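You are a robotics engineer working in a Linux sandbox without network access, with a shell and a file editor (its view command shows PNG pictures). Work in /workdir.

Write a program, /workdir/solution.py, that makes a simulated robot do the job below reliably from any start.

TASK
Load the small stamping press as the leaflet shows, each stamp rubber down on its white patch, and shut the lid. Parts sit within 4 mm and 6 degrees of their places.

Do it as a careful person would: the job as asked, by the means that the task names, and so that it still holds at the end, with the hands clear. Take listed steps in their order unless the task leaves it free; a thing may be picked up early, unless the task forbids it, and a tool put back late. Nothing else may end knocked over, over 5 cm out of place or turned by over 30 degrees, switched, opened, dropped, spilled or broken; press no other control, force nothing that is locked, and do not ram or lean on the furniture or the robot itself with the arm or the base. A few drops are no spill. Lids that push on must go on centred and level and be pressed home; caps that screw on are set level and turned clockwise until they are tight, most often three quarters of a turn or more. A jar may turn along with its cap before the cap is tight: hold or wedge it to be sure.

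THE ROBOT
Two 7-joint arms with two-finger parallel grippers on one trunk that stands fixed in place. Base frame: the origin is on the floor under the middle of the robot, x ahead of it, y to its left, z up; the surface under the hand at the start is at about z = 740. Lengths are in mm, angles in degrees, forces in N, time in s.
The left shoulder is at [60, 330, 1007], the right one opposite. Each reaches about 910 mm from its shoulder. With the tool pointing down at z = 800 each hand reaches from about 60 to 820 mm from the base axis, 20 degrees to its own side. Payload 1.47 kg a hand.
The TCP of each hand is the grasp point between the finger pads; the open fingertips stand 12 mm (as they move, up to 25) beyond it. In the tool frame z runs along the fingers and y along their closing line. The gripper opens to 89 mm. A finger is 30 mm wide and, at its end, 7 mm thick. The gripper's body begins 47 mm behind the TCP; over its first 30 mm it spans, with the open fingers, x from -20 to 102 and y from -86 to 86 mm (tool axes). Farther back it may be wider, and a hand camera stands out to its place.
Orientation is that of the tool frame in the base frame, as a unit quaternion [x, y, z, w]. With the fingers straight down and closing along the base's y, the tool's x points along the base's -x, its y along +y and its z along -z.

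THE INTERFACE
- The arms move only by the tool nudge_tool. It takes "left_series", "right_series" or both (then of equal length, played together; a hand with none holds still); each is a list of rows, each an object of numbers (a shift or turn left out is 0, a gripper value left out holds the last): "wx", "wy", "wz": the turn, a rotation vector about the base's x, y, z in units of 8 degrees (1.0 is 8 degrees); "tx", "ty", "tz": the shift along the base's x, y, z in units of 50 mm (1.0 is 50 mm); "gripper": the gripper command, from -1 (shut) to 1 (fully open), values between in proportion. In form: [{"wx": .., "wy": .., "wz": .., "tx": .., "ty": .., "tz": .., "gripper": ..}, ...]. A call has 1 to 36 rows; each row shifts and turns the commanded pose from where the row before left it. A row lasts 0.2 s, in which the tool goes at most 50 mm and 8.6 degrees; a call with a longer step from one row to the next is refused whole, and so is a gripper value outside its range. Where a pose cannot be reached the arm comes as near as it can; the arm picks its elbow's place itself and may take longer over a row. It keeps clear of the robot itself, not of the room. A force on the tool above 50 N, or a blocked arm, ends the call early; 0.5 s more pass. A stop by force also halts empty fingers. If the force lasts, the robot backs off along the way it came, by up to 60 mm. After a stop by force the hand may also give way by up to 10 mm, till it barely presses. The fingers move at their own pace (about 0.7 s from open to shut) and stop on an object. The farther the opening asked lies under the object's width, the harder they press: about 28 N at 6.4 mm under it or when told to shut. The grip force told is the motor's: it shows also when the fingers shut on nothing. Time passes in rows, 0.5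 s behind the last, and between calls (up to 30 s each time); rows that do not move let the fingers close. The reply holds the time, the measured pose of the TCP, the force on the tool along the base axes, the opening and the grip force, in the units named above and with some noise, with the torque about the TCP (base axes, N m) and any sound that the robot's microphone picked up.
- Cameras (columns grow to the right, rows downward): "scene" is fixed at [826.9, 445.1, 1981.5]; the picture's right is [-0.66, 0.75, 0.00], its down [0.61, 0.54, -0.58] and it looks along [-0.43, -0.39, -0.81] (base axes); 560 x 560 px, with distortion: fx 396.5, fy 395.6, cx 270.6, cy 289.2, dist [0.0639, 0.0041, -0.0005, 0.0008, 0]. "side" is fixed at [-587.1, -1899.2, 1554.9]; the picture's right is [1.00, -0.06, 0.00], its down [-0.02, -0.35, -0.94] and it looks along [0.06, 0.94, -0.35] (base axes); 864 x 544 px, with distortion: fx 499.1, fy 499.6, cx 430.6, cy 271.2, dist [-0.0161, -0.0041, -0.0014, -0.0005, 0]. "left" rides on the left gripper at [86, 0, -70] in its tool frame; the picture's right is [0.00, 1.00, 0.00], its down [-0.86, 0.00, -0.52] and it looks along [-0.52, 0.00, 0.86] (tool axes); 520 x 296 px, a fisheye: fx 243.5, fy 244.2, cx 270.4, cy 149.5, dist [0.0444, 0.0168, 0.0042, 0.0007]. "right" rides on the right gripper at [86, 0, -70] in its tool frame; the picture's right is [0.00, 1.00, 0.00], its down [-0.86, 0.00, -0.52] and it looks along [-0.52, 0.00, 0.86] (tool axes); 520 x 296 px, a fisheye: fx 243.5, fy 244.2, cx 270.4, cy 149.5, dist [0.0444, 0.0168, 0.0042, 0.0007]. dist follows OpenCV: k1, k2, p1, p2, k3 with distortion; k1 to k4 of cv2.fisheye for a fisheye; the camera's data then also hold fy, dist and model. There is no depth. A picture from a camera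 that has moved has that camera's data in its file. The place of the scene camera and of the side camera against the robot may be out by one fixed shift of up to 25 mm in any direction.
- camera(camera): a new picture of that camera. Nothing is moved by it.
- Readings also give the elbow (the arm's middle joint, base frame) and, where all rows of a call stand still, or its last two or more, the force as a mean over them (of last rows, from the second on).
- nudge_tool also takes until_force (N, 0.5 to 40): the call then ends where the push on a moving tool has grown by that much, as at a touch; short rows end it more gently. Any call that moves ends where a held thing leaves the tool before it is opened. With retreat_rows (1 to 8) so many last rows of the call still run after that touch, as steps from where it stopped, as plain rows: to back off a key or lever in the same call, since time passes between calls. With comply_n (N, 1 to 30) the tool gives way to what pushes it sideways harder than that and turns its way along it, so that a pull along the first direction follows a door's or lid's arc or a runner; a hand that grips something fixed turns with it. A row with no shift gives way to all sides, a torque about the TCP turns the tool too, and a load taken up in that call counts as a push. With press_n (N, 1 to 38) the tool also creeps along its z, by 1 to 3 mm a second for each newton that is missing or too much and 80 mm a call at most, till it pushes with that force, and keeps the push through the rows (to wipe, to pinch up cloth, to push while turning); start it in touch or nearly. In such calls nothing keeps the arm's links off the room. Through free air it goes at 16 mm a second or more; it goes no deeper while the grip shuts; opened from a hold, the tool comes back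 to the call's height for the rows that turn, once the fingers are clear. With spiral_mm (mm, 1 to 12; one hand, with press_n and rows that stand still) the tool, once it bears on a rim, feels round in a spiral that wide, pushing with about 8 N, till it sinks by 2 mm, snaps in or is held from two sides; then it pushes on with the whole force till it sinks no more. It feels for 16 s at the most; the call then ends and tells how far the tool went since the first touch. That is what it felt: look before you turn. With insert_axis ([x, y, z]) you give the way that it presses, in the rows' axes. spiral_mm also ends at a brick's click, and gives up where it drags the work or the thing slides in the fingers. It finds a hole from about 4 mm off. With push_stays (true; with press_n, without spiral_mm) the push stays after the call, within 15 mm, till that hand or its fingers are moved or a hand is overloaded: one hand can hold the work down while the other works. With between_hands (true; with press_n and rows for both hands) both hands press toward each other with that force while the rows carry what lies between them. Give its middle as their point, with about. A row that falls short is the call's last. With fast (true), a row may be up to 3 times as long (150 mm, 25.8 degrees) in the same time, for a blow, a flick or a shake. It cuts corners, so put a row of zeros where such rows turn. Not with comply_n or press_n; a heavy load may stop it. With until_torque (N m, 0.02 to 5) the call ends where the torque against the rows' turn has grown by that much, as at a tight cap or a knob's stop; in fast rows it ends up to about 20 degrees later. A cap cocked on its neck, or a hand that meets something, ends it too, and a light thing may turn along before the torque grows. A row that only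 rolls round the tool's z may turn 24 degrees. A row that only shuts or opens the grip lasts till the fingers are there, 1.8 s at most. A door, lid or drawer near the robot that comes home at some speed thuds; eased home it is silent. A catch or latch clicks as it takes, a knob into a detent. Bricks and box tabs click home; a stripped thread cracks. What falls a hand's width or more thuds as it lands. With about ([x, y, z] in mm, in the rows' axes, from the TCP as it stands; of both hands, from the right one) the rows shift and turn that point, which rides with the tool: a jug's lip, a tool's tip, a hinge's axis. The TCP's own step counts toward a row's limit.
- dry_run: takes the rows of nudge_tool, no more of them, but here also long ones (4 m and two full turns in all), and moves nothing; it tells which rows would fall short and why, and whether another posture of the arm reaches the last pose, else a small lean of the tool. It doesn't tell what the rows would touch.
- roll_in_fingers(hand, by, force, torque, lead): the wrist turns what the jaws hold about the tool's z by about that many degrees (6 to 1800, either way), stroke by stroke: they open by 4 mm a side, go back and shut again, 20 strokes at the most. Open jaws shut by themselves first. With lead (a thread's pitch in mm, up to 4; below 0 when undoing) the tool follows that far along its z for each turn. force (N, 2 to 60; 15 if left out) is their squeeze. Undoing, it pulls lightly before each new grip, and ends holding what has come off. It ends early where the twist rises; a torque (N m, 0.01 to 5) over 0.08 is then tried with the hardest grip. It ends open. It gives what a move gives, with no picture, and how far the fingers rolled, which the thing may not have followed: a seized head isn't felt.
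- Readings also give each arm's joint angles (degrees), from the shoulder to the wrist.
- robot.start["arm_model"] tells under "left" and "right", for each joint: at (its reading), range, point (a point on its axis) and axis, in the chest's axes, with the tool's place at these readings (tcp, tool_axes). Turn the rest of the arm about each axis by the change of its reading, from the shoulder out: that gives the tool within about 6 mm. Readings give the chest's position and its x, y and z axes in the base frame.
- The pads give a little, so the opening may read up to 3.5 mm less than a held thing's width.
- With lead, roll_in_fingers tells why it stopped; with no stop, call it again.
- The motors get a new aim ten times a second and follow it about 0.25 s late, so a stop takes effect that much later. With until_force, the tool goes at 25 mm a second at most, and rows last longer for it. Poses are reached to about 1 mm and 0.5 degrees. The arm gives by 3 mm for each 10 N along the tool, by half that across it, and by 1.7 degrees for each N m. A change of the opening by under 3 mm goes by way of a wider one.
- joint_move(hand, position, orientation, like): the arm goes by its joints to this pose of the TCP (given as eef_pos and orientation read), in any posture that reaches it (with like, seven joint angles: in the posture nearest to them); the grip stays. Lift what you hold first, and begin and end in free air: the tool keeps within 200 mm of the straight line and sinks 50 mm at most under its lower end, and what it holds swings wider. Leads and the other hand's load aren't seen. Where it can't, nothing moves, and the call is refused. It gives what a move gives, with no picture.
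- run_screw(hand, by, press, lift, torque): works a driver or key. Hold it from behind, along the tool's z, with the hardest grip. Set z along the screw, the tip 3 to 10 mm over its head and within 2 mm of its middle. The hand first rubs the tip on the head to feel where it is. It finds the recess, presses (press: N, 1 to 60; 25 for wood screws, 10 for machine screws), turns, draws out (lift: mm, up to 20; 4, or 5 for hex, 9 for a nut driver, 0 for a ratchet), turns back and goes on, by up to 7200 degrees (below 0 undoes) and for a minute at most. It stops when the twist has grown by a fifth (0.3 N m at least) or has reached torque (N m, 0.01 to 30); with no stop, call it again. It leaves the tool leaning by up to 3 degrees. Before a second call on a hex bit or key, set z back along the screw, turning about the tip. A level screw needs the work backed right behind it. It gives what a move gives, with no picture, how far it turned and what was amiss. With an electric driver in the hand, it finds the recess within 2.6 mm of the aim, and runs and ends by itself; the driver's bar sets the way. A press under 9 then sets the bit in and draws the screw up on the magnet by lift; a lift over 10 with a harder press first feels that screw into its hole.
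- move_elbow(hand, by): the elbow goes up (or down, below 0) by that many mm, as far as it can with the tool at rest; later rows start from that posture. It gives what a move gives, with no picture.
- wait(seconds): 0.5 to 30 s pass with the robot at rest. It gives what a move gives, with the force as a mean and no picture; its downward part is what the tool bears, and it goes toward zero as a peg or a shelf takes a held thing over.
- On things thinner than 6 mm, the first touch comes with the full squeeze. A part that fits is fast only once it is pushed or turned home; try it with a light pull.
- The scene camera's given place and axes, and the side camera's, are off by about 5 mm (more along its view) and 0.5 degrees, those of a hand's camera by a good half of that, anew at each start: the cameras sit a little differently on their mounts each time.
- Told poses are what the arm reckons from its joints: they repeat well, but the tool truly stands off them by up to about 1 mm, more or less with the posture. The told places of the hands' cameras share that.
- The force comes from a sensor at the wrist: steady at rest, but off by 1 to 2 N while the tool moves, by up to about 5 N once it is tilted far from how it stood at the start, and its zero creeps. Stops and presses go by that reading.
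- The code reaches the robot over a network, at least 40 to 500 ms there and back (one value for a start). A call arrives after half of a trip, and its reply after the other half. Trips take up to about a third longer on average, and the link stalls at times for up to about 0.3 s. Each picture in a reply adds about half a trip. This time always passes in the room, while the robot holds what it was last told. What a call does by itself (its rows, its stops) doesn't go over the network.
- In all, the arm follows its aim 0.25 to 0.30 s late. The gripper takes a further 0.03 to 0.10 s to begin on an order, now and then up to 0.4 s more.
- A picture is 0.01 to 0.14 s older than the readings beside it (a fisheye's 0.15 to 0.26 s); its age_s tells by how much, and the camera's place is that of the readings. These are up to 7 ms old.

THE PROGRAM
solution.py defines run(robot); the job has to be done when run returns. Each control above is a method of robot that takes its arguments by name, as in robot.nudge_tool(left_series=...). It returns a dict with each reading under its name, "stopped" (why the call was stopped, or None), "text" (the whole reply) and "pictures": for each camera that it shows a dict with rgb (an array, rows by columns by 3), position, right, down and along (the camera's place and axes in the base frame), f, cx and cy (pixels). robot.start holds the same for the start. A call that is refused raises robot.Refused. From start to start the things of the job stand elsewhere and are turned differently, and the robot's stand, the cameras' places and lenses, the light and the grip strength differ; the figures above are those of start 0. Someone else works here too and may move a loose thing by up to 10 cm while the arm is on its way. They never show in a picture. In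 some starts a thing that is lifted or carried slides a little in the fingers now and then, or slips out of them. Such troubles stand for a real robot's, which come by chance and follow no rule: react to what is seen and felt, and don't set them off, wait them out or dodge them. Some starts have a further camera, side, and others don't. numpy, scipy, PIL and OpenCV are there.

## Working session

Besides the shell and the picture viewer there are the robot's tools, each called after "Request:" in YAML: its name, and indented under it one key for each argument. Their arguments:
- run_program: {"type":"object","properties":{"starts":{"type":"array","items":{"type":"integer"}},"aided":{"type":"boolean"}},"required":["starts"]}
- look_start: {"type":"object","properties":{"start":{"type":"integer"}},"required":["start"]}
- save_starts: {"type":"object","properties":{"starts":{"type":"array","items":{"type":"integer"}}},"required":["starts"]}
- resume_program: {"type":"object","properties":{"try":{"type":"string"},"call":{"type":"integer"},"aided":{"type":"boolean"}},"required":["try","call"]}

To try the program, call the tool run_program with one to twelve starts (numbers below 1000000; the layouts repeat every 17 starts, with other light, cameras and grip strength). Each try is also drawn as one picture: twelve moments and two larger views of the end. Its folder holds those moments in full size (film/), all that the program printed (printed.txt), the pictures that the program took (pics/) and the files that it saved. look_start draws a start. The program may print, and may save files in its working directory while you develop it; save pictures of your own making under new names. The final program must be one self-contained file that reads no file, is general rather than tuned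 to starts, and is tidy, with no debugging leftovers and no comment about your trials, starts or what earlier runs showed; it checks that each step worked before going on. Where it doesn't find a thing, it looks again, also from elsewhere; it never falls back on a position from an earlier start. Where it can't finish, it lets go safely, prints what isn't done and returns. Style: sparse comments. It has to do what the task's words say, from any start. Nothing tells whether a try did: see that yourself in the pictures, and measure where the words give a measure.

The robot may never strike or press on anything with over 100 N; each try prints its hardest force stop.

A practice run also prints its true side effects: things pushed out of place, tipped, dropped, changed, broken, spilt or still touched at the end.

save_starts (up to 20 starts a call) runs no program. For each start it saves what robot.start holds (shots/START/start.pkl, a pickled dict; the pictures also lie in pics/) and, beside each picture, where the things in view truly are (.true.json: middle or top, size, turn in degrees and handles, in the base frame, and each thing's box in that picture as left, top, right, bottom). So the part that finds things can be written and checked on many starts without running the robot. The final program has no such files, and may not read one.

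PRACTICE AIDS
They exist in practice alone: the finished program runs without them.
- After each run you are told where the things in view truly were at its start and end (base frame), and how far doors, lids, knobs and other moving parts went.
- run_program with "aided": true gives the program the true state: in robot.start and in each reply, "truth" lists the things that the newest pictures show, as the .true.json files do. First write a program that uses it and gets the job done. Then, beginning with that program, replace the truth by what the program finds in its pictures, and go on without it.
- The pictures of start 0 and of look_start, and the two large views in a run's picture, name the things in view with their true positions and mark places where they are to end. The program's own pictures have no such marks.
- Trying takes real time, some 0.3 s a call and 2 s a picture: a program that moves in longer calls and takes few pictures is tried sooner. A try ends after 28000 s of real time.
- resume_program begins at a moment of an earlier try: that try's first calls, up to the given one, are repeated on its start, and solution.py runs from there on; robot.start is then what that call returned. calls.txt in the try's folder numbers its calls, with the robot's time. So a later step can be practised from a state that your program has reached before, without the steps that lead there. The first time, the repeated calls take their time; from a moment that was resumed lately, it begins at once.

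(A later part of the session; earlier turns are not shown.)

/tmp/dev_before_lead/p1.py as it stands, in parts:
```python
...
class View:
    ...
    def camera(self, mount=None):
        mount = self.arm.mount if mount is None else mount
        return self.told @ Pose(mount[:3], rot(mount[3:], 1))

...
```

Request:
run_program:
  starts: [545,546,547,548,549,550,551,552,553,554,555,556]
  aided: true

```text
start 545: the program ran to its end; ended at 1050 s after 564 calls; force stops 0; side effects: none; picture: runs/102_start545/film.png
truly, at the start (base frame, mm): small stamping press middle [651.0, 10.0, 749.0], turned 151.0 degrees; daisy rubber stamp middle [745.0, 362.0, 752.0], turned 90.0 degrees; butterfly rubber stamp middle [745.0, 298.0, 752.0], turned 90.0 degrees; star rubber stamp middle [746.0, 234.0, 752.0], turned 90.0 degrees; leaf rubber stamp middle [678.0, 370.0, 752.0], turned 90.0 degrees; heart rubber stamp middle [677.0, 322.0, 752.0], turned 90.0 degrees; greeting rubber stamp middle [678.0, 248.0, 752.0], turned 90.0 degrees; teal magnet middle [695.0, 438.0, 744.0], turned -176.0 degrees; teal magnet middle [804.0, 289.0, 744.0], turned 93.0 degrees; teal magnet middle [511.0, 318.0, 744.0], turned 170.0 degrees; teal magnet middle [562.0, 440.0, 744.0], turned -29.0 degrees; lilac card panel middle [636.0, -300.0, 803.0], turned -86.0 degrees; magnetic grid sheet middle [639.0, -340.0, 820.0], turned -86.0 degrees; thick foam pad middle [642.0, -380.0, 820.0], turned 94.0 degrees; small press lid middle [486.0, 103.0, 760.0], turned to 178.0 degrees (shut 0.0, open 178.0); sheet holder middle [639.0, -340.0, 756.0], turned -86.0 degrees
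truly, at the end (base frame, mm): small stamping press middle [651.0, 10.0, 749.0], turned 151.0 degrees; daisy rubber stamp middle [677.0, -34.0, 754.0], turned -30.0 degrees; butterfly rubber stamp middle [626.0, -20.0, 754.0], turned -44.0 degrees; star rubber stamp middle [649.0, 25.0, 754.0], turned -28.0 degrees; leaf rubber stamp middle [717.0, 11.0, 754.0], turned -9.0 degrees; heart rubber stamp middle [687.0, 28.0, 754.0], turned -29.0 degrees; greeting rubber stamp middle [705.0, 66.0, 754.0], turned -29.0 degrees; teal magnet middle [657.0, -75.0, 753.0], turned 150.0 degrees; teal magnet middle [644.0, 85.0, 753.0], turned 60.0 degrees; teal magnet middle [610.0, -48.0, 753.0], turned 151.0 degrees; teal magnet middle [601.0, 7.0, 753.0], turned -119.0 degrees; lilac card panel middle [679.0, 15.0, 750.0], turned 151.0 degrees; magnetic grid sheet middle [655.0, 8.0, 749.0], turned 151.0 degrees; thick foam pad middle [653.0, 8.0, 746.0], turned 151.0 degrees; small press lid middle [655.0, 7.0, 761.0], turned to -0.2 degrees (shut 0.0, open 178.0); press leaflet middle [905.0, 15.0, 873.0], turned -90.0 degrees
truly, parts that move: small press lid turns from 0 (shut) to 178 (open) degrees: 178 at the start, -0.3 to 178 on the way, -0.2 at the end
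The press is loaded and shut.
fo1.1 gr1.0 li0.4 te1.9 te1.8 te0.7 te2.2 st1.0 bu1.6 da1.5 gr1.0 le0.5 he0.9 lid[-0.2]

start 546: the program ran to its end; ended at 1315 s after 821 calls; force stops 0; side effects: none; picture: runs/102_start546/film.png
truly, at the start (base frame, mm): small stamping press middle [616.0, -41.0, 749.0], turned 89.0 degrees; daisy rubber stamp middle [695.0, 362.0, 752.0], turned 90.0 degrees; butterfly rubber stamp middle [695.0, 298.0, 752.0], turned 90.0 degrees; star rubber stamp middle [696.0, 234.0, 752.0], turned 90.0 degrees; leaf rubber stamp middle [628.0, 370.0, 752.0], turned 90.0 degrees; heart rubber stamp middle [627.0, 322.0, 752.0], turned 90.0 degrees; greeting rubber stamp middle [628.0, 248.0, 752.0], turned 90.0 degrees; teal magnet middle [712.0, 426.0, 744.0], turned -147.0 degrees; teal magnet middle [764.0, 394.0, 744.0], turned 95.0 degrees; teal magnet middle [779.0, 452.0, 744.0], turned -35.0 degrees; teal magnet middle [459.0, 56.0, 744.0], turned 54.0 degrees; lilac card panel middle [601.0, -278.0, 803.0], turned -108.0 degrees; magnetic grid sheet middle [589.0, -317.0, 820.0], turned -108.0 degrees; thick foam pad middle [577.0, -355.0, 820.0], turned 72.0 degrees; sheet holder middle [589.0, -317.0, 756.0], turned -108.0 degrees; small press lid middle [619.0, 148.0, 760.0], turned to 178.0 degrees (shut 0.0, open 178.0)
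truly, at the end (base frame, mm): small stamping press middle [615.0, -41.0, 749.0], turned 90.0 degrees; daisy rubber stamp middle [591.0, -85.0, 754.0], turned -90.0 degrees; butterfly rubber stamp middle [578.0, -33.0, 754.0], turned -104.0 degrees; star rubber stamp middle [627.0, -32.0, 754.0], turned -90.0 degrees; leaf rubber stamp middle [649.0, -97.0, 754.0], turned -70.0 degrees; heart rubber stamp middle [648.0, -63.0, 754.0], turned -90.0 degrees; greeting rubber stamp middle [691.0, -60.0, 754.0], turned -89.0 degrees; teal magnet middle [545.0, -34.0, 753.0], turned -89.0 degrees; teal magnet middle [545.0, -88.0, 753.0], turned 91.0 degrees; teal magnet middle [677.0, 2.0, 753.0], turned 1.0 degrees; teal magnet middle [590.0, 2.0, 753.0], turned 1.0 degrees; lilac card panel middle [633.0, -62.0, 750.0], turned 90.0 degrees; magnetic grid sheet middle [614.0, -45.0, 749.0], turned 90.0 degrees; thick foam pad middle [614.0, -45.0, 746.0], turned 90.0 degrees; small press lid middle [615.0, -46.0, 761.0], turned to -0.2 degrees (shut 0.0, open 178.0); press leaflet middle [850.0, 46.0, 873.0], turned -90.0 degrees
truly, parts that move: small press lid turns from 0 (shut) to 178 (open) degrees: 178 at the start, -0.3 to 178 on the way, -0.2 at the end
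The press is loaded and shut.
fo1.2 gr1.2 li0.4 te2.0 te1.0 te3.1 te1.0 st1.2 bu0.7 da0.5 gr0.8 le0.7 he1.6 lid[-0.2] 449miss 653lost 656miss

start 547: the program ran to its end; ended at 1152 s after 708 calls; force stops 0; side effects: none; picture: runs/102_start547/film.png
truly, at the start (base frame, mm): small stamping press middle [501.0, -25.0, 749.0], turned 129.0 degrees; daisy rubber stamp middle [695.0, 362.0, 752.0], turned 90.0 degrees; butterfly rubber stamp middle [695.0, 298.0, 752.0], turned 90.0 degrees; star rubber stamp middle [697.0, 234.0, 752.0], turned 90.0 degrees; leaf rubber stamp middle [628.0, 370.0, 752.0], turned 90.0 degrees; heart rubber stamp middle [628.0, 322.0, 752.0], turned 90.0 degrees; greeting rubber stamp middle [628.0, 248.0, 752.0], turned 90.0 degrees; teal magnet middle [472.0, 434.0, 744.0], turned 150.0 degrees; teal magnet middle [580.0, 421.0, 744.0], turned -23.0 degrees; teal magnet middle [698.0, 106.0, 744.0], turned -117.0 degrees; teal magnet middle [438.0, 375.0, 744.0], turned -105.0 degrees; lilac card panel middle [581.0, -286.0, 803.0], turned -93.0 degrees; magnetic grid sheet middle [579.0, -326.0, 820.0], turned -93.0 degrees; thick foam pad middle [577.0, -366.0, 820.0], turned 87.0 degrees; small press lid middle [382.0, 122.0, 760.0], turned to 178.0 degrees (shut 0.0, open 178.0); sheet holder middle [579.0, -326.0, 756.0], turned -93.0 degrees
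truly, at the end (base frame, mm): small stamping press middle [501.0, -25.0, 749.0], turned 129.0 degrees; daisy rubber stamp middle [510.0, -75.0, 754.0], turned -51.0 degrees; butterfly rubber stamp middle [468.0, -42.0, 754.0], turned -66.0 degrees; star rubber stamp middle [506.0, -10.0, 754.0], turned -51.0 degrees; leaf rubber stamp middle [564.0, -48.0, 754.0], turned -30.0 degrees; heart rubber stamp middle [542.0, -21.0, 754.0], turned -51.0 degrees; greeting rubber stamp middle [572.0, 9.0, 754.0], turned -51.0 degrees; teal magnet middle [442.0, -64.0, 753.0], turned 130.0 degrees; teal magnet middle [453.0, -10.0, 753.0], turned 39.0 degrees; teal magnet middle [522.0, 48.0, 753.0], turned -141.0 degrees; teal magnet middle [478.0, -107.0, 753.0], turned -51.0 degrees; lilac card panel middle [528.0, -30.0, 750.0], turned 129.0 degrees; magnetic grid sheet middle [503.0, -28.0, 749.0], turned 129.0 degrees; thick foam pad middle [504.0, -28.0, 746.0], turned 129.0 degrees; small press lid middle [504.0, -29.0, 761.0], turned to -0.2 degrees (shut 0.0, open 178.0); sheet holder middle [579.0, -326.0, 756.0], turned -93.0 degrees
truly, parts that move: small press lid turns from 0 (shut) to 178 (open) degrees: 178 at the start, -0.2 to 178 on the way, -0.2 at the end
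The press is loaded and shut.
fo0.8 gr0.4 li0.6 te1.5 te1.4 te0.9 te1.7 st1.5 bu1.1 da1.2 gr0.6 le1.1 he0.6 lid[-0.2] 659miss

start 548: the program ran to its end; ended at 954 s after 624 calls; force stops 0; side effects: none; picture: runs/102_start548/film.png
truly, at the start (base frame, mm): small stamping press middle [579.0, -95.0, 749.0], turned 160.0 degrees; daisy rubber stamp middle [745.0, 262.0, 752.0], turned 90.0 degrees; butterfly rubber stamp middle [745.0, 198.0, 752.0], turned 90.0 degrees; star rubber stamp middle [746.0, 134.0, 752.0], turned 90.0 degrees; leaf rubber stamp middle [678.0, 270.0, 752.0], turned 90.0 degrees; heart rubber stamp middle [677.0, 222.0, 752.0], turned 90.0 degrees; greeting rubber stamp middle [678.0, 148.0, 752.0], turned 90.0 degrees; teal magnet middle [490.0, 216.0, 744.0], turned -36.0 degrees; teal magnet middle [818.0, 175.0, 744.0], turned -98.0 degrees; teal magnet middle [596.0, 347.0, 744.0], turned -79.0 degrees; teal magnet middle [520.0, 339.0, 744.0], turned -15.0 degrees; lilac card panel middle [698.0, -392.0, 803.0], turned -96.0 degrees; magnetic grid sheet middle [693.0, -432.0, 820.0], turned -96.0 degrees; thick foam pad middle [689.0, -472.0, 820.0], turned 84.0 degrees; small press lid middle [400.0, -31.0, 760.0], turned to 178.0 degrees (shut 0.0, open 178.0); stamp board middle [660.0, 200.0, 744.0], turned -90.0 degrees
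truly, at the end (base frame, mm): small stamping press middle [579.0, -95.0, 749.0], turned 160.0 degrees; daisy rubber stamp middle [610.0, -132.0, 754.0], turned -20.0 degrees; butterfly rubber stamp middle [558.0, -128.0, 754.0], turned -34.0 degrees; star rubber stamp middle [573.0, -79.0, 754.0], turned -19.0 degrees; leaf rubber stamp middle [643.0, -82.0, 754.0], turned 1.0 degrees; heart rubber stamp middle [611.0, -71.0, 754.0], turned -19.0 degrees; greeting rubber stamp middle [623.0, -31.0, 754.0], turned -19.0 degrees; teal magnet middle [600.0, -177.0, 753.0], turned -20.0 degrees; teal magnet middle [546.0, -159.0, 753.0], turned 160.0 degrees; teal magnet middle [560.0, -22.0, 753.0], turned -109.0 degrees; teal magnet middle [530.0, -107.0, 753.0], turned 70.0 degrees; lilac card panel middle [605.0, -86.0, 750.0], turned 160.0 degrees; magnetic grid sheet middle [582.0, -97.0, 749.0], turned 160.0 degrees; thick foam pad middle [583.0, -96.0, 746.0], turned 160.0 degrees; small press lid middle [583.0, -97.0, 761.0], turned to -0.2 degrees (shut 0.0, open 178.0); press leaflet middle [911.0, -90.0, 873.0], turned -88.0 degrees
truly, parts that move: small press lid turns from 0 (shut) to 178 (open) degrees: 178 at the start, -0.2 to 178 on the way, -0.2 at the end
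The press is loaded and shut.
fo0.7 gr0.9 li0.9 te1.5 te3.4 te1.0 te0.8 st1.3 bu1.3 da1.8 gr1.7 le0.8 he1.1 lid[-0.2]

start 549: the program ran to its end; ended at 1306 s after 819 calls; force stops 0; side effects: none; picture: runs/102_start549/film.png
truly, at the start (base frame, mm): small stamping press middle [678.0, -73.0, 749.0], turned -90.0 degrees; daisy rubber stamp middle [745.0, 262.0, 752.0], turned 90.0 degrees; butterfly rubber stamp middle [745.0, 198.0, 752.0], turned 90.0 degrees; star rubber stamp middle [746.0, 134.0, 752.0], turned 90.0 degrees; leaf rubber stamp middle [678.0, 270.0, 752.0], turned 90.0 degrees; heart rubber stamp middle [677.0, 222.0, 752.0], turned 90.0 degrees; greeting rubber stamp middle [678.0, 148.0, 752.0], turned 90.0 degrees; teal magnet middle [707.0, 355.0, 744.0], turned -148.0 degrees; teal magnet middle [523.0, 306.0, 744.0], turned -122.0 degrees; teal magnet middle [800.0, 170.0, 746.0], turned -96.0 degrees; teal magnet middle [552.0, 90.0, 751.0], turned 95.0 degrees; lilac card panel middle [639.0, -412.0, 803.0], turned -78.0 degrees; magnetic grid sheet middle [648.0, -451.0, 820.0], turned -78.0 degrees; thick foam pad middle [657.0, -490.0, 820.0], turned 102.0 degrees; stamp board middle [660.0, 200.0, 744.0], turned -90.0 degrees; teal napkin middle [667.0, 462.0, 762.0], its own corners [[576.0, 526.0, 783.0], [590.0, 397.0, 744.0], [749.0, 404.0, 744.0], [724.0, 523.0, 744.0]], 29% lying open
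truly, at the end (base frame, mm): small stamping press middle [678.0, -73.0, 749.0], turned -90.0 degrees; daisy rubber stamp middle [702.0, -29.0, 754.0], turned 94.0 degrees; butterfly rubber stamp middle [714.0, -82.0, 754.0], turned 75.0 degrees; star rubber stamp middle [665.0, -82.0, 754.0], turned 91.0 degrees; leaf rubber stamp middle [644.0, -17.0, 754.0], turned 111.0 degrees; heart rubber stamp middle [644.0, -50.0, 754.0], turned 90.0 degrees; greeting rubber stamp middle [602.0, -54.0, 754.0], turned 90.0 degrees; teal magnet middle [748.0, -24.0, 753.0], turned 90.0 degrees; teal magnet middle [749.0, -79.0, 753.0], turned 90.0 degrees; teal magnet middle [616.0, -115.0, 753.0], turned 0.0 degrees; teal magnet middle [705.0, -114.0, 753.0], turned -180.0 degrees; lilac card panel middle [660.0, -51.0, 750.0], turned -90.0 degrees; magnetic grid sheet middle [679.0, -69.0, 749.0], turned -90.0 degrees; thick foam pad middle [679.0, -70.0, 746.0], turned -90.0 degrees; small press lid middle [678.0, -68.0, 761.0], turned to -0.2 degrees (shut 0.0, open 178.0); press leaflet middle [905.0, -85.0, 873.0], turned -90.0 degrees
truly, parts that move: small press lid turns from 0 (shut) to 178 (open) degrees: 178 at the start, -0.2 to 178 on the way, -0.2 at the end
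The press is loaded and shut.
fo1.1 gr1.1 li0.6 te1.7/t2 te2.3 te0.5 te0.9 st1.0 bu1.9 da0.7/y4 gr0.5 le0.6 he0.9 lid[-0.2] 496miss

start 550: the program ran to its end; ended at 1065 s after 595 calls; force stops 0; side effects: none; picture: runs/102_start550/film.png
truly, at the start (base frame, mm): small stamping press middle [550.0, -2.0, 749.0], turned 92.0 degrees; daisy rubber stamp middle [745.0, 412.0, 752.0], turned 90.0 degrees; butterfly rubber stamp middle [745.0, 348.0, 752.0], turned 90.0 degrees; star rubber stamp middle [746.0, 284.0, 752.0], turned 90.0 degrees; leaf rubber stamp middle [678.0, 420.0, 752.0], turned 90.0 degrees; heart rubber stamp middle [677.0, 372.0, 752.0], turned 90.0 degrees; greeting rubber stamp middle [678.0, 298.0, 752.0], turned 90.0 degrees; teal magnet middle [619.0, 321.0, 752.0], turned -139.0 degrees; teal magnet middle [681.0, 517.0, 744.0], turned -50.0 degrees; teal magnet middle [581.0, 487.0, 744.0], turned 111.0 degrees; teal magnet middle [699.0, 100.0, 744.0], turned 105.0 degrees; lilac card panel middle [611.0, -245.0, 803.0], turned -67.0 degrees; magnetic grid sheet middle [627.0, -282.0, 820.0], turned -67.0 degrees; thick foam pad middle [642.0, -319.0, 820.0], turned 113.0 degrees; sheet holder middle [627.0, -282.0, 756.0], turned -67.0 degrees; small press lid middle [544.0, 188.0, 760.0], turned to 178.0 degrees (shut 0.0, open 178.0)
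truly, at the end (base frame, mm): small stamping press middle [550.0, -2.0, 749.0], turned 92.0 degrees; daisy rubber stamp middle [527.0, -46.0, 754.0], turned -91.0 degrees; butterfly rubber stamp middle [512.0, 5.0, 754.0], turned -102.0 degrees; star rubber stamp middle [562.0, 9.0, 754.0], turned -87.0 degrees; leaf rubber stamp middle [586.0, -57.0, 754.0], turned -67.0 degrees; heart rubber stamp middle [586.0, -22.0, 754.0], turned -87.0 degrees; greeting rubber stamp middle [627.0, -17.0, 754.0], turned -87.0 degrees; teal magnet middle [479.0, 2.0, 753.0], turned -87.0 degrees; teal magnet middle [610.0, 43.0, 753.0], turned 3.0 degrees; teal magnet middle [521.0, 40.0, 753.0], turned -177.0 degrees; teal magnet middle [481.0, -52.0, 753.0], turned 93.0 degrees; lilac card panel middle [569.0, -22.0, 750.0], turned 92.0 degrees; magnetic grid sheet middle [550.0, -6.0, 749.0], turned 92.0 degrees; thick foam pad middle [549.0, -5.0, 746.0], turned 92.0 degrees; small press lid middle [550.0, -6.0, 761.0], turned to -0.2 degrees (shut 0.0, open 178.0); sheet holder middle [626.0, -282.0, 756.0], turned -67.0 degrees
truly, parts that move: small press lid turns from 0 (shut) to 178 (open) degrees: 178 at the start, -0.2 to 178 on the way, -0.2 at the end
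The press is loaded and shut.
fo1.3 gr0.5 li0.6 te2.5 te1.7 te1.9 te1.1 st0.7 bu1.0 da0.9/y-4 gr0.6 le0.7 he1.0 lid[-0.2] 691miss

start 551: the program ran to its end; ended at 1075 s after 621 calls; force stops 0; side effects: none; picture: runs/102_start551/film.png
truly, at the start (base frame, mm): small stamping press middle [608.0, -35.0, 749.0], turned 171.0 degrees; daisy rubber stamp middle [695.0, 412.0, 752.0], turned 90.0 degrees; butterfly rubber stamp middle [695.0, 348.0, 752.0], turned 90.0 degrees; star rubber stamp middle [696.0, 284.0, 752.0], turned 90.0 degrees; leaf rubber stamp middle [628.0, 420.0, 752.0], turned 90.0 degrees; heart rubber stamp middle [627.0, 372.0, 752.0], turned 90.0 degrees; greeting rubber stamp middle [628.0, 298.0, 752.0], turned 90.0 degrees; teal magnet middle [525.0, 260.0, 752.0], turned -170.0 degrees; teal magnet middle [384.0, 363.0, 744.0], turned -1.0 degrees; teal magnet middle [450.0, 225.0, 744.0], turned 91.0 degrees; teal magnet middle [452.0, 85.0, 744.0], turned 56.0 degrees; lilac card panel middle [598.0, -253.0, 803.0], turned -77.0 degrees; magnetic grid sheet middle [607.0, -292.0, 820.0], turned -77.0 degrees; thick foam pad middle [615.0, -331.0, 820.0], turned 103.0 degrees; small press lid middle [421.0, -5.0, 760.0], turned to 178.0 degrees (shut 0.0, open 178.0); sheet holder middle [607.0, -292.0, 756.0], turned -77.0 degrees
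truly, at the end (base frame, mm): small stamping press middle [608.0, -35.0, 749.0], turned 172.0 degrees; daisy rubber stamp middle [648.0, -65.0, 754.0], turned -8.0 degrees; butterfly rubber stamp middle [594.0, -71.0, 754.0], turned -23.0 degrees; star rubber stamp middle [600.0, -21.0, 754.0], turned -8.0 degrees; leaf rubber stamp middle [670.0, -10.0, 754.0], turned 12.0 degrees; heart rubber stamp middle [636.0, -5.0, 754.0], turned -8.0 degrees; greeting rubber stamp middle [638.0, 37.0, 754.0], turned -8.0 degrees; teal magnet middle [645.0, -113.0, 753.0], turned 172.0 degrees; teal magnet middle [562.0, -56.0, 753.0], turned 82.0 degrees; teal magnet middle [592.0, -104.0, 753.0], turned 172.0 degrees; teal magnet middle [575.0, 33.0, 753.0], turned 82.0 degrees; lilac card panel middle [632.0, -20.0, 750.0], turned 172.0 degrees; magnetic grid sheet middle [612.0, -36.0, 749.0], turned 172.0 degrees; thick foam pad middle [612.0, -36.0, 746.0], turned 172.0 degrees; small press lid middle [613.0, -36.0, 761.0], turned to -0.2 degrees (shut 0.0, open 178.0); press leaflet middle [860.0, 79.0, 873.0], turned -89.0 degrees
truly, parts that move: small press lid turns from 0 (shut) to 178 (open) degrees: 178 at the start, -0.2 to 178 on the way, -0.2 at the end
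The press is loaded and shut.
fo0.7 gr0.7 li0.3 te3.0 te2.1 te1.2 te0.9 st0.3 bu1.0 da0.7 gr0.9 le1.3 he1.3 lid[-0.2]

start 552: the program ran to its end; ended at 908 s after 567 calls; force stops 1, the hardest at 50 N; side effects: none; picture: runs/102_start552/film.png
truly, at the start (base frame, mm): small stamping press middle [524.0, -30.0, 749.0], turned 114.0 degrees; daisy rubber stamp middle [695.0, 362.0, 752.0], turned 90.0 degrees; butterfly rubber stamp middle [695.0, 298.0, 752.0], turned 90.0 degrees; star rubber stamp middle [696.0, 234.0, 752.0], turned 90.0 degrees; leaf rubber stamp middle [628.0, 370.0, 752.0], turned 90.0 degrees; heart rubber stamp middle [627.0, 322.0, 752.0], turned 90.0 degrees; greeting rubber stamp middle [628.0, 248.0, 752.0], turned 90.0 degrees; teal magnet middle [761.0, 440.0, 744.0], turned 138.0 degrees; teal magnet middle [723.0, 46.0, 744.0], turned -56.0 degrees; teal magnet middle [721.0, 110.0, 744.0], turned 83.0 degrees; teal magnet middle [678.0, 143.0, 744.0], turned 109.0 degrees; lilac card panel middle [578.0, -309.0, 803.0], turned -95.0 degrees; magnetic grid sheet middle [574.0, -349.0, 820.0], turned -95.0 degrees; thick foam pad middle [570.0, -389.0, 820.0], turned 85.0 degrees; sheet holder middle [574.0, -349.0, 756.0], turned -95.0 degrees; purple napkin middle [623.0, -535.0, 764.0], its own corners [[561.0, -467.0, 744.0], [558.0, -581.0, 744.0], [683.0, -576.0, 744.0], [646.0, -508.0, 788.0]], 30% lying open
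truly, at the end (base frame, mm): small stamping press middle [524.0, -30.0, 749.0], turned 114.0 degrees; daisy rubber stamp middle [520.0, -79.0, 754.0], turned -65.0 degrees; butterfly rubber stamp middle [487.0, -38.0, 754.0], turned -80.0 degrees; star rubber stamp middle [531.0, -16.0, 754.0], turned -66.0 degrees; leaf rubber stamp middle [578.0, -67.0, 754.0], turned -45.0 degrees; heart rubber stamp middle [565.0, -37.0, 754.0], turned -65.0 degrees; greeting rubber stamp middle [600.0, -15.0, 754.0], turned -65.0 degrees; teal magnet middle [481.0, -3.0, 753.0], turned -155.0 degrees; teal magnet middle [563.0, 35.0, 753.0], turned 25.0 degrees; teal magnet middle [458.0, -53.0, 753.0], turned 115.0 degrees; teal magnet middle [479.0, -102.0, 753.0], turned 115.0 degrees; lilac card panel middle [549.0, -42.0, 750.0], turned 114.0 degrees; magnetic grid sheet middle [525.0, -34.0, 749.0], turned 114.0 degrees; thick foam pad middle [525.0, -33.0, 746.0], turned 114.0 degrees; small press lid middle [526.0, -34.0, 761.0], turned to -0.2 degrees (shut 0.0, open 178.0); press leaflet middle [855.0, 15.0, 873.0], turned -90.0 degrees
truly, parts that move: small press lid turns from 0 (shut) to 178 (open) degrees: 178 at the start, -0.2 to 178 on the way, -0.2 at the end
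The press is loaded and shut.
fo0.5 gr0.9 li0.3 te2.1 te1.1 te1.3 te1.5 st0.6 bu0.5 da0.6 gr1.6 le0.7 he1.1 lid[-0.2]

start 553: the program ran to its end; ended at 966 s after 591 calls; force stops 0; side effects: none; picture: runs/102_start553/film.png
truly, at the start (base frame, mm): small stamping press middle [555.0, 66.0, 749.0], turned -73.0 degrees; daisy rubber stamp middle [745.0, 412.0, 752.0], turned 90.0 degrees; butterfly rubber stamp middle [745.0, 348.0, 752.0], turned 90.0 degrees; star rubber stamp middle [746.0, 284.0, 752.0], turned 90.0 degrees; leaf rubber stamp middle [678.0, 420.0, 752.0], turned 90.0 degrees; heart rubber stamp middle [677.0, 372.0, 752.0], turned 90.0 degrees; greeting rubber stamp middle [678.0, 298.0, 752.0], turned 90.0 degrees; teal magnet middle [444.0, 241.0, 744.0], turned -154.0 degrees; teal magnet middle [683.0, 504.0, 744.0], turned 54.0 degrees; teal magnet middle [831.0, 427.0, 744.0], turned 144.0 degrees; teal magnet middle [530.0, 455.0, 750.0], turned 128.0 degrees; lilac card panel middle [638.0, -250.0, 803.0], turned -89.0 degrees; magnetic grid sheet middle [639.0, -290.0, 820.0], turned 91.0 degrees; thick foam pad middle [640.0, -330.0, 820.0], turned 92.0 degrees; small press lid middle [611.0, -115.0, 760.0], turned to 178.0 degrees (shut 0.0, open 178.0); stamp board middle [660.0, 350.0, 744.0], turned -90.0 degrees
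truly, at the end (base frame, mm): small stamping press middle [555.0, 66.0, 749.0], turned -73.0 degrees; daisy rubber stamp middle [565.0, 114.0, 754.0], turned 108.0 degrees; butterfly rubber stamp middle [592.0, 68.0, 754.0], turned 93.0 degrees; star rubber stamp middle [545.0, 52.0, 754.0], turned 107.0 degrees; leaf rubber stamp middle [505.0, 110.0, 754.0], turned 128.0 degrees; heart rubber stamp middle [516.0, 77.0, 754.0], turned 108.0 degrees; greeting rubber stamp middle [477.0, 61.0, 754.0], turned 108.0 degrees; teal magnet middle [506.0, 6.0, 753.0], turned -162.0 degrees; teal magnet middle [607.0, 132.0, 753.0], turned 108.0 degrees; teal magnet middle [624.0, 79.0, 753.0], turned 108.0 degrees; teal magnet middle [594.0, 33.0, 753.0], turned -162.0 degrees; lilac card panel middle [531.0, 81.0, 750.0], turned -73.0 degrees; magnetic grid sheet middle [554.0, 70.0, 749.0], turned -73.0 degrees; thick foam pad middle [553.0, 68.0, 746.0], turned -73.0 degrees; small press lid middle [553.0, 70.0, 761.0], turned to -0.2 degrees (shut 0.0, open 178.0); stamp board middle [660.0, 350.0, 744.0], turned -90.0 degrees
truly, parts that move: small press lid turns from 0 (shut) to 178 (open) degrees: 178 at the start, -0.2 to 178 on the way, -0.2 at the end; brown carton back bottom flap turns from 90 (shut) to 0 (open) degrees: 0 at the start, 0 to 0 on the way, 0 at the end
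The press is loaded and shut.
fo1.6 gr0.7 li0.4 te0.4 te1.0 te1.7 te2.0 st1.2 bu1.9 da0.8 gr1.0 le0.8 he0.5 lid[-0.2]

start 554: the program ran to its end; ended at 1165 s after 727 calls; force stops 0; side effects: none; picture: runs/102_start554/film.png
truly, at the start (base frame, mm): small stamping press middle [406.0, 0.0, 749.0], turned 79.0 degrees; daisy rubber stamp middle [695.0, 412.0, 752.0], turned 90.0 degrees; butterfly rubber stamp middle [695.0, 348.0, 752.0], turned 90.0 degrees; star rubber stamp middle [696.0, 284.0, 752.0], turned 90.0 degrees; leaf rubber stamp middle [628.0, 420.0, 752.0], turned 90.0 degrees; heart rubber stamp middle [627.0, 372.0, 752.0], turned 90.0 degrees; greeting rubber stamp middle [628.0, 298.0, 752.0], turned 90.0 degrees; teal magnet middle [446.0, 206.0, 744.0], turned -30.0 degrees; teal magnet middle [755.0, 360.0, 744.0], turned -135.0 degrees; teal magnet middle [460.0, 282.0, 744.0], turned -84.0 degrees; teal magnet middle [384.0, 310.0, 744.0], turned 97.0 degrees; lilac card panel middle [579.0, -231.0, 803.0], turned -114.0 degrees; magnetic grid sheet middle [562.0, -268.0, 820.0], turned -114.0 degrees; thick foam pad middle [546.0, -304.0, 820.0], turned 66.0 degrees; sheet holder middle [562.0, -268.0, 756.0], turned -114.0 degrees; small press lid middle [441.0, 187.0, 760.0], turned to 178.0 degrees (shut 0.0, open 178.0)
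truly, at the end (base frame, mm): small stamping press middle [407.0, 0.0, 749.0], turned 80.0 degrees; daisy rubber stamp middle [374.0, -38.0, 754.0], turned -101.0 degrees; butterfly rubber stamp middle [372.0, 15.0, 754.0], turned -115.0 degrees; star rubber stamp middle [421.0, 7.0, 754.0], turned -100.0 degrees; leaf rubber stamp middle [430.0, -62.0, 754.0], turned -79.0 degrees; heart rubber stamp middle [437.0, -28.0, 754.0], turned -100.0 degrees; greeting rubber stamp middle [478.0, -33.0, 754.0], turned -100.0 degrees; teal magnet middle [477.0, 31.0, 753.0], turned -10.0 degrees; teal magnet middle [329.0, -34.0, 753.0], turned -100.0 degrees; teal magnet middle [388.0, 48.0, 753.0], turned -10.0 degrees; teal magnet middle [339.0, 20.0, 753.0], turned 80.0 degrees; lilac card panel middle [420.0, -24.0, 750.0], turned 80.0 degrees; magnetic grid sheet middle [407.0, -4.0, 749.0], turned 80.0 degrees; thick foam pad middle [406.0, -3.0, 746.0], turned 80.0 degrees; small press lid middle [406.0, -4.0, 761.0], turned to -0.2 degrees (shut 0.0, open 178.0); sheet holder middle [563.0, -268.0, 756.0], turned -115.0 degrees
truly, parts that move: small press lid turns from 0 (shut) to 178 (open) degrees: 178 at the start, -0.2 to 178 on the way, -0.2 at the end
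The press is loaded and shut.
fo0.6 gr0.8 li0.9 te1.7 te1.5 te2.4 te1.6 st0.6 bu0.7 da1.3 gr0.8 le0.4 he0.4 lid[-0.2] 394miss

start 555: the program ran to its end; ended at 1175 s after 685 calls; force stops 0; side effects: none; picture: runs/102_start555/film.png
truly, at the start (base frame, mm): small stamping press middle [587.0, -175.0, 749.0], turned 165.0 degrees; daisy rubber stamp middle [695.0, 312.0, 752.0], turned 90.0 degrees; butterfly rubber stamp middle [695.0, 248.0, 752.0], turned 90.0 degrees; star rubber stamp middle [696.0, 184.0, 752.0], turned 90.0 degrees; leaf rubber stamp middle [628.0, 320.0, 752.0], turned 90.0 degrees; heart rubber stamp middle [627.0, 272.0, 752.0], turned 90.0 degrees; greeting rubber stamp middle [628.0, 198.0, 752.0], turned 90.0 degrees; teal magnet middle [493.0, 320.0, 752.0], turned 131.0 degrees; teal magnet middle [452.0, 63.0, 744.0], turned 148.0 degrees; teal magnet middle [643.0, 127.0, 748.0], turned 57.0 degrees; teal magnet middle [766.0, 303.0, 744.0], turned -90.0 degrees; lilac card panel middle [616.0, -370.0, 803.0], turned -98.0 degrees; magnetic grid sheet middle [610.0, -410.0, 820.0], turned -98.0 degrees; thick foam pad middle [605.0, -449.0, 820.0], turned 82.0 degrees; small press lid middle [404.0, -126.0, 760.0], turned to 178.0 degrees (shut 0.0, open 178.0); sheet holder middle [610.0, -410.0, 756.0], turned -98.0 degrees
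truly, at the end (base frame, mm): small stamping press middle [587.0, -175.0, 749.0], turned 165.0 degrees; daisy rubber stamp middle [622.0, -209.0, 754.0], turned -19.0 degrees; butterfly rubber stamp middle [569.0, -209.0, 754.0], turned -29.0 degrees; star rubber stamp middle [581.0, -160.0, 754.0], turned -14.0 degrees; leaf rubber stamp middle [650.0, -156.0, 754.0], turned 4.0 degrees; heart rubber stamp middle [617.0, -147.0, 754.0], turned -15.0 degrees; greeting rubber stamp middle [625.0, -106.0, 754.0], turned -15.0 degrees; teal magnet middle [615.0, -256.0, 753.0], turned 165.0 degrees; teal magnet middle [563.0, -101.0, 753.0], turned 75.0 degrees; teal magnet middle [561.0, -241.0, 753.0], turned -15.0 degrees; teal magnet middle [538.0, -189.0, 753.0], turned -105.0 degrees; lilac card panel middle [612.0, -163.0, 750.0], turned 165.0 degrees; magnetic grid sheet middle [591.0, -176.0, 749.0], turned 165.0 degrees; thick foam pad middle [591.0, -175.0, 746.0], turned 165.0 degrees; small press lid middle [592.0, -176.0, 761.0], turned to -0.2 degrees (shut 0.0, open 178.0); sheet holder middle [610.0, -410.0, 756.0], turned -98.0 degrees
truly, parts that move: small press lid turns from 0 (shut) to 178 (open) degrees: 178 at the start, -0.2 to 178 on the way, -0.2 at the end
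The press is loaded and shut.
fo1.1 gr0.6 li0.6 te2.0 te1.6 te2.2 te2.4 st0.3 bu0.6 da1.1/y-4 gr0.9 le1.4 he1.1 lid[-0.2] 791lost 794miss

start 556: the program ran to its end; ended at 1021 s after 652 calls; force stops 0; side effects: none; picture: runs/102_start556/film.png
truly, at the start (base frame, mm): small stamping press middle [604.0, -25.0, 749.0], turned 148.0 degrees; daisy rubber stamp middle [745.0, 362.0, 752.0], turned 90.0 degrees; butterfly rubber stamp middle [745.0, 298.0, 752.0], turned 90.0 degrees; star rubber stamp middle [746.0, 234.0, 752.0], turned 90.0 degrees; leaf rubber stamp middle [678.0, 370.0, 752.0], turned 90.0 degrees; heart rubber stamp middle [677.0, 322.0, 752.0], turned 90.0 degrees; greeting rubber stamp middle [678.0, 248.0, 752.0], turned 90.0 degrees; teal magnet middle [685.0, 167.0, 744.0], turned -113.0 degrees; teal magnet middle [825.0, 398.0, 744.0], turned 10.0 degrees; teal magnet middle [524.0, 368.0, 749.0], turned -140.0 degrees; teal magnet middle [395.0, 282.0, 744.0], turned -170.0 degrees; lilac card panel middle [666.0, -291.0, 803.0], turned -81.0 degrees; magnetic grid sheet middle [672.0, -330.0, 820.0], turned -81.0 degrees; thick foam pad middle [679.0, -370.0, 820.0], turned 99.0 degrees; small press lid middle [443.0, 76.0, 760.0], turned to 178.0 degrees (shut 0.0, open 178.0)
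truly, at the end (base frame, mm): small stamping press middle [604.0, -24.0, 749.0], turned 148.0 degrees; daisy rubber stamp middle [628.0, -68.0, 754.0], turned -32.0 degrees; butterfly rubber stamp middle [578.0, -52.0, 754.0], turned -47.0 degrees; star rubber stamp middle [603.0, -8.0, 754.0], turned -32.0 degrees; leaf rubber stamp middle [669.0, -26.0, 754.0], turned -11.0 degrees; heart rubber stamp middle [641.0, -7.0, 754.0], turned -32.0 degrees; greeting rubber stamp middle [659.0, 30.0, 754.0], turned -31.0 degrees; teal magnet middle [607.0, -109.0, 753.0], turned -31.0 degrees; teal magnet middle [561.0, -81.0, 753.0], turned -32.0 degrees; teal magnet middle [601.0, 51.0, 753.0], turned -121.0 degrees; teal magnet middle [554.0, -24.0, 753.0], turned -122.0 degrees; lilac card panel middle [632.0, -21.0, 750.0], turned 148.0 degrees; magnetic grid sheet middle [607.0, -27.0, 749.0], turned 148.0 degrees; thick foam pad middle [607.0, -27.0, 746.0], turned 148.0 degrees; small press lid middle [608.0, -27.0, 761.0], turned to -0.2 degrees (shut 0.0, open 178.0); sheet holder middle [670.0, -278.0, 756.0], turned -71.0 degrees
truly, parts that move: small press lid turns from 0 (shut) to 178 (open) degrees: 178 at the start, -0.2 to 178 on the way, -0.2 at the end
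The press is loaded and shut.
fo1.2 gr1.2 li1.1 te1.9 te2.2 te1.4 te0.8/t2 st0.7 bu0.5 da0.6 gr1.7 le1.6 he0.6 lid[-0.2] 284miss 315miss
```

```bash
cd /workdir && grep -n -B6 -A8 "STOP" runs/102_start552/trace.txt | cut -c1-190; echo; grep -n -E "miss|pinch|out |STOP|hover" runs/102_start556/trace.txt | head -14 | cut -c1-230; for s in 549 550 555; do echo == $s; grep -E "daisy" runs/102_start$s/trace.txt | cut -c1-150; done
```

```text
199-826 track False 0.95 0.18 0.07  l o88.4
200-826 tab 0.00 1.0 0.00  l o88.4
201-826 tab 178.0 1.0 0.98  l o88.4
202-835 track False 0.00 0.00 0.00  r o62.1
203-835 track False 0.00 0.00 0.00  r o62.1
204-843 tab 1 45 [-0.1 -0.3 -0.5]  r o61.5
205:853 STOP nudge_tool stopped in row 32 (right hand): the force on the tool passed its limit at 50 N (the readings are from after the stop); t
206-853 swing 0.00 stopped in row 32 (right hand): the force on the t [-93.9 205.1 191.7]  r o48.1 |daisy  [-39.6  23.6 754. ] y-180 t180 |thick  [  0.4   0.3 746. ] y0 t0
207-861 track False 0.92 0.61 0.08  r o88.7
208-861 tab 0.00 1.0 0.00  r o88.7
209-861 tab 178.0 1.0 0.99  r o88.7
210-867 track False 0.00 0.00 0.00  r o62.1
211-867 track False 0.00 0.00 0.00  r o62.1
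212-874 tab 1 45 [-0.1  0.1  0.4]  r o61.5
213-898 swing 0.00 None [-0.2 -1.1 -1.4]  r o48.1 |star r [ 13.4 -12.1 754. ] y-180 t180 |leaf r [-52.3 -34.3 754. ] y-159 t180 |greeti [-13.7 -75.5 754. ] y-179 t180

5:100 pinch None  r o4.0
6:104 out  r o4.0 |thick  hand[-0.5  0.4 73.3] y55 t90
8:111 hover  r o4.0 |thick  hand[ 0.  -0.8 73. ] y83 t50 |press  [-262.8 -147.5  873. ] y124 t0
18:192 pinch None  r o1.6 |magnet hand[-0.4 -0.1 70.2] y90 t90
19:196 out  r o1.6 |magnet hand[-0.4  0.1 70. ] y-76 t90
21:203 hover  r o1.6 |magnet hand[ 0.9 -0.2 70.5] y84 t50
31:280 pinch stopped in row 6 (right hand): the force on the to  r o23.6 |lilac  hand[-0.8 14.1 82.3] y84 t90 |sheet  hand[  3.7 -26.5 128.5] y84 t0
32:284 miss the fingers got no hold of the card  r o23.6
33:310 pinch None  r o0.0 |lilac  hand[ 4.4 38.3 55.7] y-74 t91 |sheet  hand[ -7.   -2.3 101.8] y-74 t0
34:315 miss the fingers got no hold of the card  r o23.9
35:353 pinch None  r o1.3
36:356 out  r o1.3 |lilac  hand[-0.8  0.1 52.7] y89 t91
38:363 hover  r o1.3 |lilac  hand[ 0.4 -0.8 52.4] y83 t50
59:483 hover True  l o12.1 |teal m hand[ 0.   0.5 24.3] y0 t0
== 549
1034 inspect the daisy stamp [744.3 263.5 752.9] -90 [0. 0. 1.] 0.98  l o31.3
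1041 refit the daisy stamp 1.0 0.38 -0.21  l o49.1
1055 held  l o40.0 |daisy  hand[-5.1 -0.1 23.1] y-60 t180
1061 hover True  l o40.0 |daisy  hand[-6.1  1.2 23.4] y-56 t179
1069 put [ 0.1 -0.1 -0.8] [-1.1  1.3  0.5]  l o40.0 |daisy  hand[-6.   0.6 23. ] y-56 t179
1074 refit the daisy stamp 0.96 0.71 3.6  l o44.8
1074 sits the daisy stamp 0.68 3.8 -0.00 0  |daisy  [-40.5  24.  754. ] y-176 t180
1082 inspect the daisy stamp [701.5 -26.8 755.9] -86 [0. 0. 1.] 0.98  l o44.8
1082 sits the daisy stamp 1.4 3.6 1.6 0 
1222 refit the daisy stamp 0.95 1.2 0.35  l o88.8
1222 sits the daisy stamp 0.47 4.0 1.6 0 
1230 inspect the daisy stamp [702.1 -27.4 755.5] -86 [0. 0. 1.] 0.98  l o88.8
1230 sits the daisy stamp 0.70 3.4 1.2 0 
== 550
791 inspect the daisy stamp [745.  412.6 752.1] -90 [0. 0. 1.] 1.0  l o30.8
797 refit the daisy stamp 1.0 0.35 0.05  l o48.8
807 held  l o40.2 |daisy  hand[ 0.3 -0.1 20. ] y89 t179
816 hover True  l o40.2 |daisy  hand[ 1.3  0.2 21. ] y86 t179
825 put [-0.1  0.  -1.4] [-1.3 -0.1  0.4]  l o40.2 |daisy  hand[ 0.6 -0.6 20.2] y87 t179
830 refit the daisy stamp 0.89 0.52 -3.3  l o44.9
830 sits the daisy stamp 0.95 3.4 0.00 0  |daisy  [-40.7  24.6 754. ] y177 t180
839 inspect the daisy stamp [527.5 -46.8 755.2] 89 [0. 0. 1.] 0.99  l o44.9
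839 sits the daisy stamp 1.7 3.3 0.87 0 
987 put [ 0.1 -0.4 -0.8] [-0.7  0.2  0.7]  l o25.0 |daisy  hand[20.6 60.2 22.9] y-3 t180 |heart  hand[-1.   0.3 21.9] y-0 t179 |greeti hand[ -4.4 -40.
998 refit the daisy stamp 1.0 0.89 -0.09  l o88.9
998 sits the daisy stamp 1.2 3.4 0.87 0 
== 555
881 inspect the daisy stamp [694.7 311.9 753.1] -90 [ 0. -0.  1.] 1.0  l o31.2
887 refit the daisy stamp 1.00 0.64 0.14  l o49.3
906 hover True  l o40.0 |daisy  hand[-13.3  -0.3  22.8] y56 t179
913 put [ 0.6 -0.3  0.5] [1.5 0.3 1.2]  l o40.0 |daisy  hand[-13.1  -1.2  22.8] y56 t179 |lilac  hand[-55.7  -2.5   4. ] y60 t0
918 refit the daisy stamp 0.96 1.3 -3.6  l o44.9
918 sits the daisy stamp 1.2 3.7 0.00 0  |daisy  [-39.1  23.8 754. ] y176 t180
930 inspect the daisy stamp [ 622.8 -209.   754.8] 161 [ 0. -0.  1.] 1.0  r o17.2
930 sits the daisy stamp 0.85 3.8 0.50 0 
985 put [ 0.2  0.8 -1. ] [1.1 0.7 0.8]  l o18.0 |daisy  hand[17.1 98.9 31.4] y-4 t180 |greeti hand[-6.  -0.3 25.1] y-0 t180
1095 refit the daisy stamp 0.74 0.42 0.09  l o88.9
1095 sits the daisy stamp 1.0 3.6 0.50 0 
1106 inspect the daisy stamp [ 622.5 -208.9  754.8] 161 [ 0. -0.  1.] 1.0  r o17.2
1106 sits the daisy stamp 0.80 3.8 0.49 0 
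```

```bash
cd /workdir && cat dev/p3b.py; grep -n "" runs/102_start552/calls.txt | sed -n '535,567p' | cut -d: -f2- | tr '\n' ';'; ls runs/102_start552/film runs/102_start552/pics | tail -22 | tr '\n' ' '
```

```text
# ---------------------------------------------------------------- the lid

class Lid:
    """A corner of each finger pinches the ends of the tab, which turns between them."""

    def __init__(self, bench):
        self.bench, self.arm, self.side, self.lean = bench, None, 1, 45

    def tool(self, angle):
        share = np.clip((120 - angle) / (120 - RAISED), 0, 1)
        lean, ahead = 45 + share * (self.lean - 45), self.bench.press.R @ X * self.side
        x, z = cos(lean) * ahead + sin(lean) * Z, sin(lean) * ahead - cos(lean) * Z
        pinch = self.bench.lid_frame(angle) @ (TAB - 2.5 * X)
        return Pose(pinch + 11.5 * x - (tip_reach(48) - 3.5) * z, np.c_[x, np.cross(z, x), z])

    def arc(self, start, end):
        return [self.tool(angle) for angle in np.linspace(start, end, int(abs(end - start) / 5) + 2)[1:]]

    def angle_in(self, view):
        """Open, shut or None, by where the tab shows."""
        for angle in (0.0, OPEN):
            values, seen = view.sample(self.bench.lid_frame(angle) @ (TAB + plane((0, 0), (2, 18), 2, 0)), teal(view))
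            TRACE("tab", view.arm, angle, float(seen.mean()), float((values * seen).mean()))
            if (values * seen).mean() > 0.4:
                return angle
        return None

    def see(self):
        nearer = (self.bench.look_over(self.bench.lid_frame(OPEN) @ TAB, turn, 240) for turn in (180, 0, 90))
        for view in itertools.chain(self.bench.press_views(), filter(None, nearer)):
            angle = self.angle_in(view)
            if angle is not None:
                self.set(angle)
                return angle
        raise Trouble("the lid's tab is not to be seen")

    def set(self, angle):
        self.bench.lid_angle = angle
        self.bench.set_press(self.bench.press)

    def take(self, end, leans=(45,), hindrance=lambda arm, q: 0):
        """Takes hold of the tab in the way that suits a swing to that angle best."""
        start, options = self.bench.lid_angle, []
        for arm, self.side, self.lean in itertools.product((self.bench.left, self.bench.right), (1, -1), leans):
            if self.side < 0 or self.lean > 0:
                plan = arm.plan([self.tool(start) + Z * 50, self.tool(start)] + self.arc(start, end)[::-4][::-1], 62)
                if plan:
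                    options.append((plan[0] + hindrance(arm, plan[2]), plan[1], arm, self.side, self.lean))
        if not options:
            raise Trouble("the lid is out of reach")
        _, q, self.arm, self.side, self.lean = min(options, key=lambda option: option[0])
        self.arm.grip(62)
        self.arm.travel(self.tool(start) + Z * 50, q)
        self.bench.track_press(self.arm.look())
        self.arm.follow(self.tool(start) + Z * 25, speed=60)
        self.arm.trim(self.tool(start) + Z * 25)
        self.arm.follow(self.tool(start), speed=10, guard=3)
        TRACE("tab", self.arm, self.side, self.lean, self.arm.pose.p - self.tool(start).p)
        if np.linalg.norm(self.arm.pose.p - self.tool(start).p) > 3 or self.arm.grip(45) < 46.2:
            self.release()
            raise Miss("the fingers got no hold of the lid's tab")

    def swing(self, end):
        """Slows down near either end."""
        start = self.bench.lid_angle
        first, last = np.clip((start, end), 6, OPEN - 6)
        stop = (self.arm.follow(*self.arc(start, first), speed=20, guard=10)
                or self.arm.follow(*self.arc(first, last), speed=60))
        for guard in () if stop else (3, 5, 8):
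            self.arm.follow(self.tool(end + 2 * np.sign(end - last)), speed=5, guard=guard)
            if self.arm.pose.p[2] < self.tool(end).p[2] + 1 or end == RAISED:
                break
        TRACE("swing", self.arm, end, stop, self.arm.pose.p - self.tool(end).p)
        self.set(end)
        if stop or self.arm.opening < 46.2:
            self.release()
            raise Miss("the lid did not follow")

    def release(self):
        self.arm.grip(62)
        self.arm.follow(self.arm.aim + Z * 60, speed=60)
        self.arm.busy = False

    def turn_to(self, end):
        for _ in range(4):
            if self.see() == end:
                return
            with suppress(Miss):
                self.take(end)
                self.swing(end)
                self.release()
        if self.see() != end:
            raise Trouble("the lid does not turn")

    @contextmanager
    def raised(self, point):
        """Holds the lid up so that the other hand can work around the point."""
        def hindrance(arm, q):
            other = arm.other
            tools = [Pose(np.r_[point[:2], 790], outward(other, point, lean) @ rot(Z, turn) @ DOWN)
                     for lean in (0, 20) for turn in range(0, 360, 90)]
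            return sum(other.plan([tool, tool + Z * 60], 89, arm.body(q) + (0, 0, 0, 30)) is None for tool in tools)

        self.turn_to(OPEN)
        self.take(RAISED, (45, 15, -25), hindrance)
        self.swing(RAISED)
        self.arm.busy = True
        try:
            yield
        finally:
            self.arm.other.let_go()
            self.arm.other.park()
            with suppress(Miss):
                self.swing(OPEN)
                self.release()
            self.turn_to(OPEN)
535 838.5 s nudge_tool;536 839.5 s nudge_tool;537 842.7 s nudge_tool;538 843.8 s nudge_tool;539 845.6 s nudge_tool;540 852.6 s nudge_tool;541 853.6 s nudge_tool;542 856.1 s nudge_tool;543 858.9 s joint_move;544 860.2 s nudge_tool;545 861.3 s wait;546 861.4 s camera;547 863.0 s nudge_tool;548 866.0 s joint_move;549 867.2 s wait;550 867.3 s camera;551 868.8 s nudge_tool;552 869.6 s nudge_tool;553 870.5 s nudge_tool;554 871.3 s nudge_tool;555 874.5 s nudge_tool;556 876.1 s nudge_tool;557 878.1 s nudge_tool;558 885.9 s nudge_tool;559 893.0 s nudge_tool;560 898.3 s nudge_tool;561 899.4 s nudge_tool;562 901.2 s nudge_tool;563 904.7 s joint_move;564 905.7 s nudge_tool;565 906.9 s wait;566 907.0 s camera;567 907.5 s camera;557_left.json 557_left.png 566_left.json 566_left.png 570_left.json 570_left.png 573_left.json 573_left.png 577_left.json 577_left.png 580_left.json 580_left.png 585_right.json 585_right.png 599_right.json 599_right.png 604_right.json 604_right.png 620_right.json 620_right.png 621_scene.json 621_scene.png 
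```

```bash
cd /workdir && cat > solution.py <<'E'
def run(robot):
    print(robot.start['text'][:1500])
    robot.camera(camera='scene'); robot.camera(camera='right')
E
grep -n "def follow" -B2 -A42 dev/p1.py
```

```text
372-        return False
373-
374:    def follow(self, *poses, speed=150.0, guard=None):
375-        """Moves the tool straight through the poses. Returns why it was stopped, or None."""
376-        rows = []
377-        for a, b in zip((self.aim,) + poses, poses):
378-            count = max(np.linalg.norm(b.p - a.p) / (0.2 * speed), np.linalg.norm(turn_of(b.R @ a.R.T)) / 8)
379-            rows += rows_between(a, b, int(count) + 1)
380-        extra = {} if guard is None else {"until_force": guard}
381-        self.settled = self.parked = False
382-        for i in range(0, len(rows), 36):
383-            reply = self._call("nudge_tool", **{f"{self.side}_series": rows[i:i + 36]}, **extra)
384-            if reply["stopped"]:
385-                self.aim = self.pose
386-                if emptied(reply) and not self.loaded and len(poses) == 1:
387-                    return self.follow(*poses, speed=speed, guard=guard)
388-                return reply["stopped"]
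389-        self.aim = poses[-1] if np.linalg.norm(poses[-1].p - self.pose.p) < 4 else self.pose
390-        return None
391-
392-    def wipe(self, goal, force):
393-        """Keeps pressing down with that force on the way to the goal."""
394-        count = min(int(np.abs(self.aim.gap(goal)).max() / 1.5) + 1, 24)
395-        rows = rows_between(self.aim, self.aim, 8) + rows_between(self.aim, goal, count) + rows_between(goal, goal, 4)
396-        self._call("nudge_tool", **{f"{self.side}_series": rows}, press_n=force, insert_axis=[0, 0, -1])
397-        self.aim = self.pose
398-
399-    def trim(self, goal, within=0.5):
400-        """Takes out what the last move left over."""
401-        for _ in range(3):
402-            now = self.pose
403-            turn = goal.R @ now.R.T
404-            if np.linalg.norm(goal.p - now.p) < within and np.linalg.norm(turn_of(turn)) < 0.3:
405-                break
406-            self.follow(Pose(self.aim.p + 0.8 * (goal.p - now.p), rot(turn_of(turn), 0.8) @ self.aim.R), speed=30)
407-            self.aim = goal
408-
409-    def touch(self, shift, speed=6.0, force=2.0):
410-        """Feels its way along the shift. Returns how far it got before a touch, or None."""
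411-        start = self.aim
412-        return (self.pose.p - start.p) @ unit(shift) if self.follow(start + shift, speed=speed, guard=force) else None
413-
414-    def grip(self, opening):
415-        self._call("nudge_tool", **{f"{self.side}_series": [{"gripper": float(np.clip(opening / 44.5 - 1, -1, 1))}]})
416-        return self.opening
```

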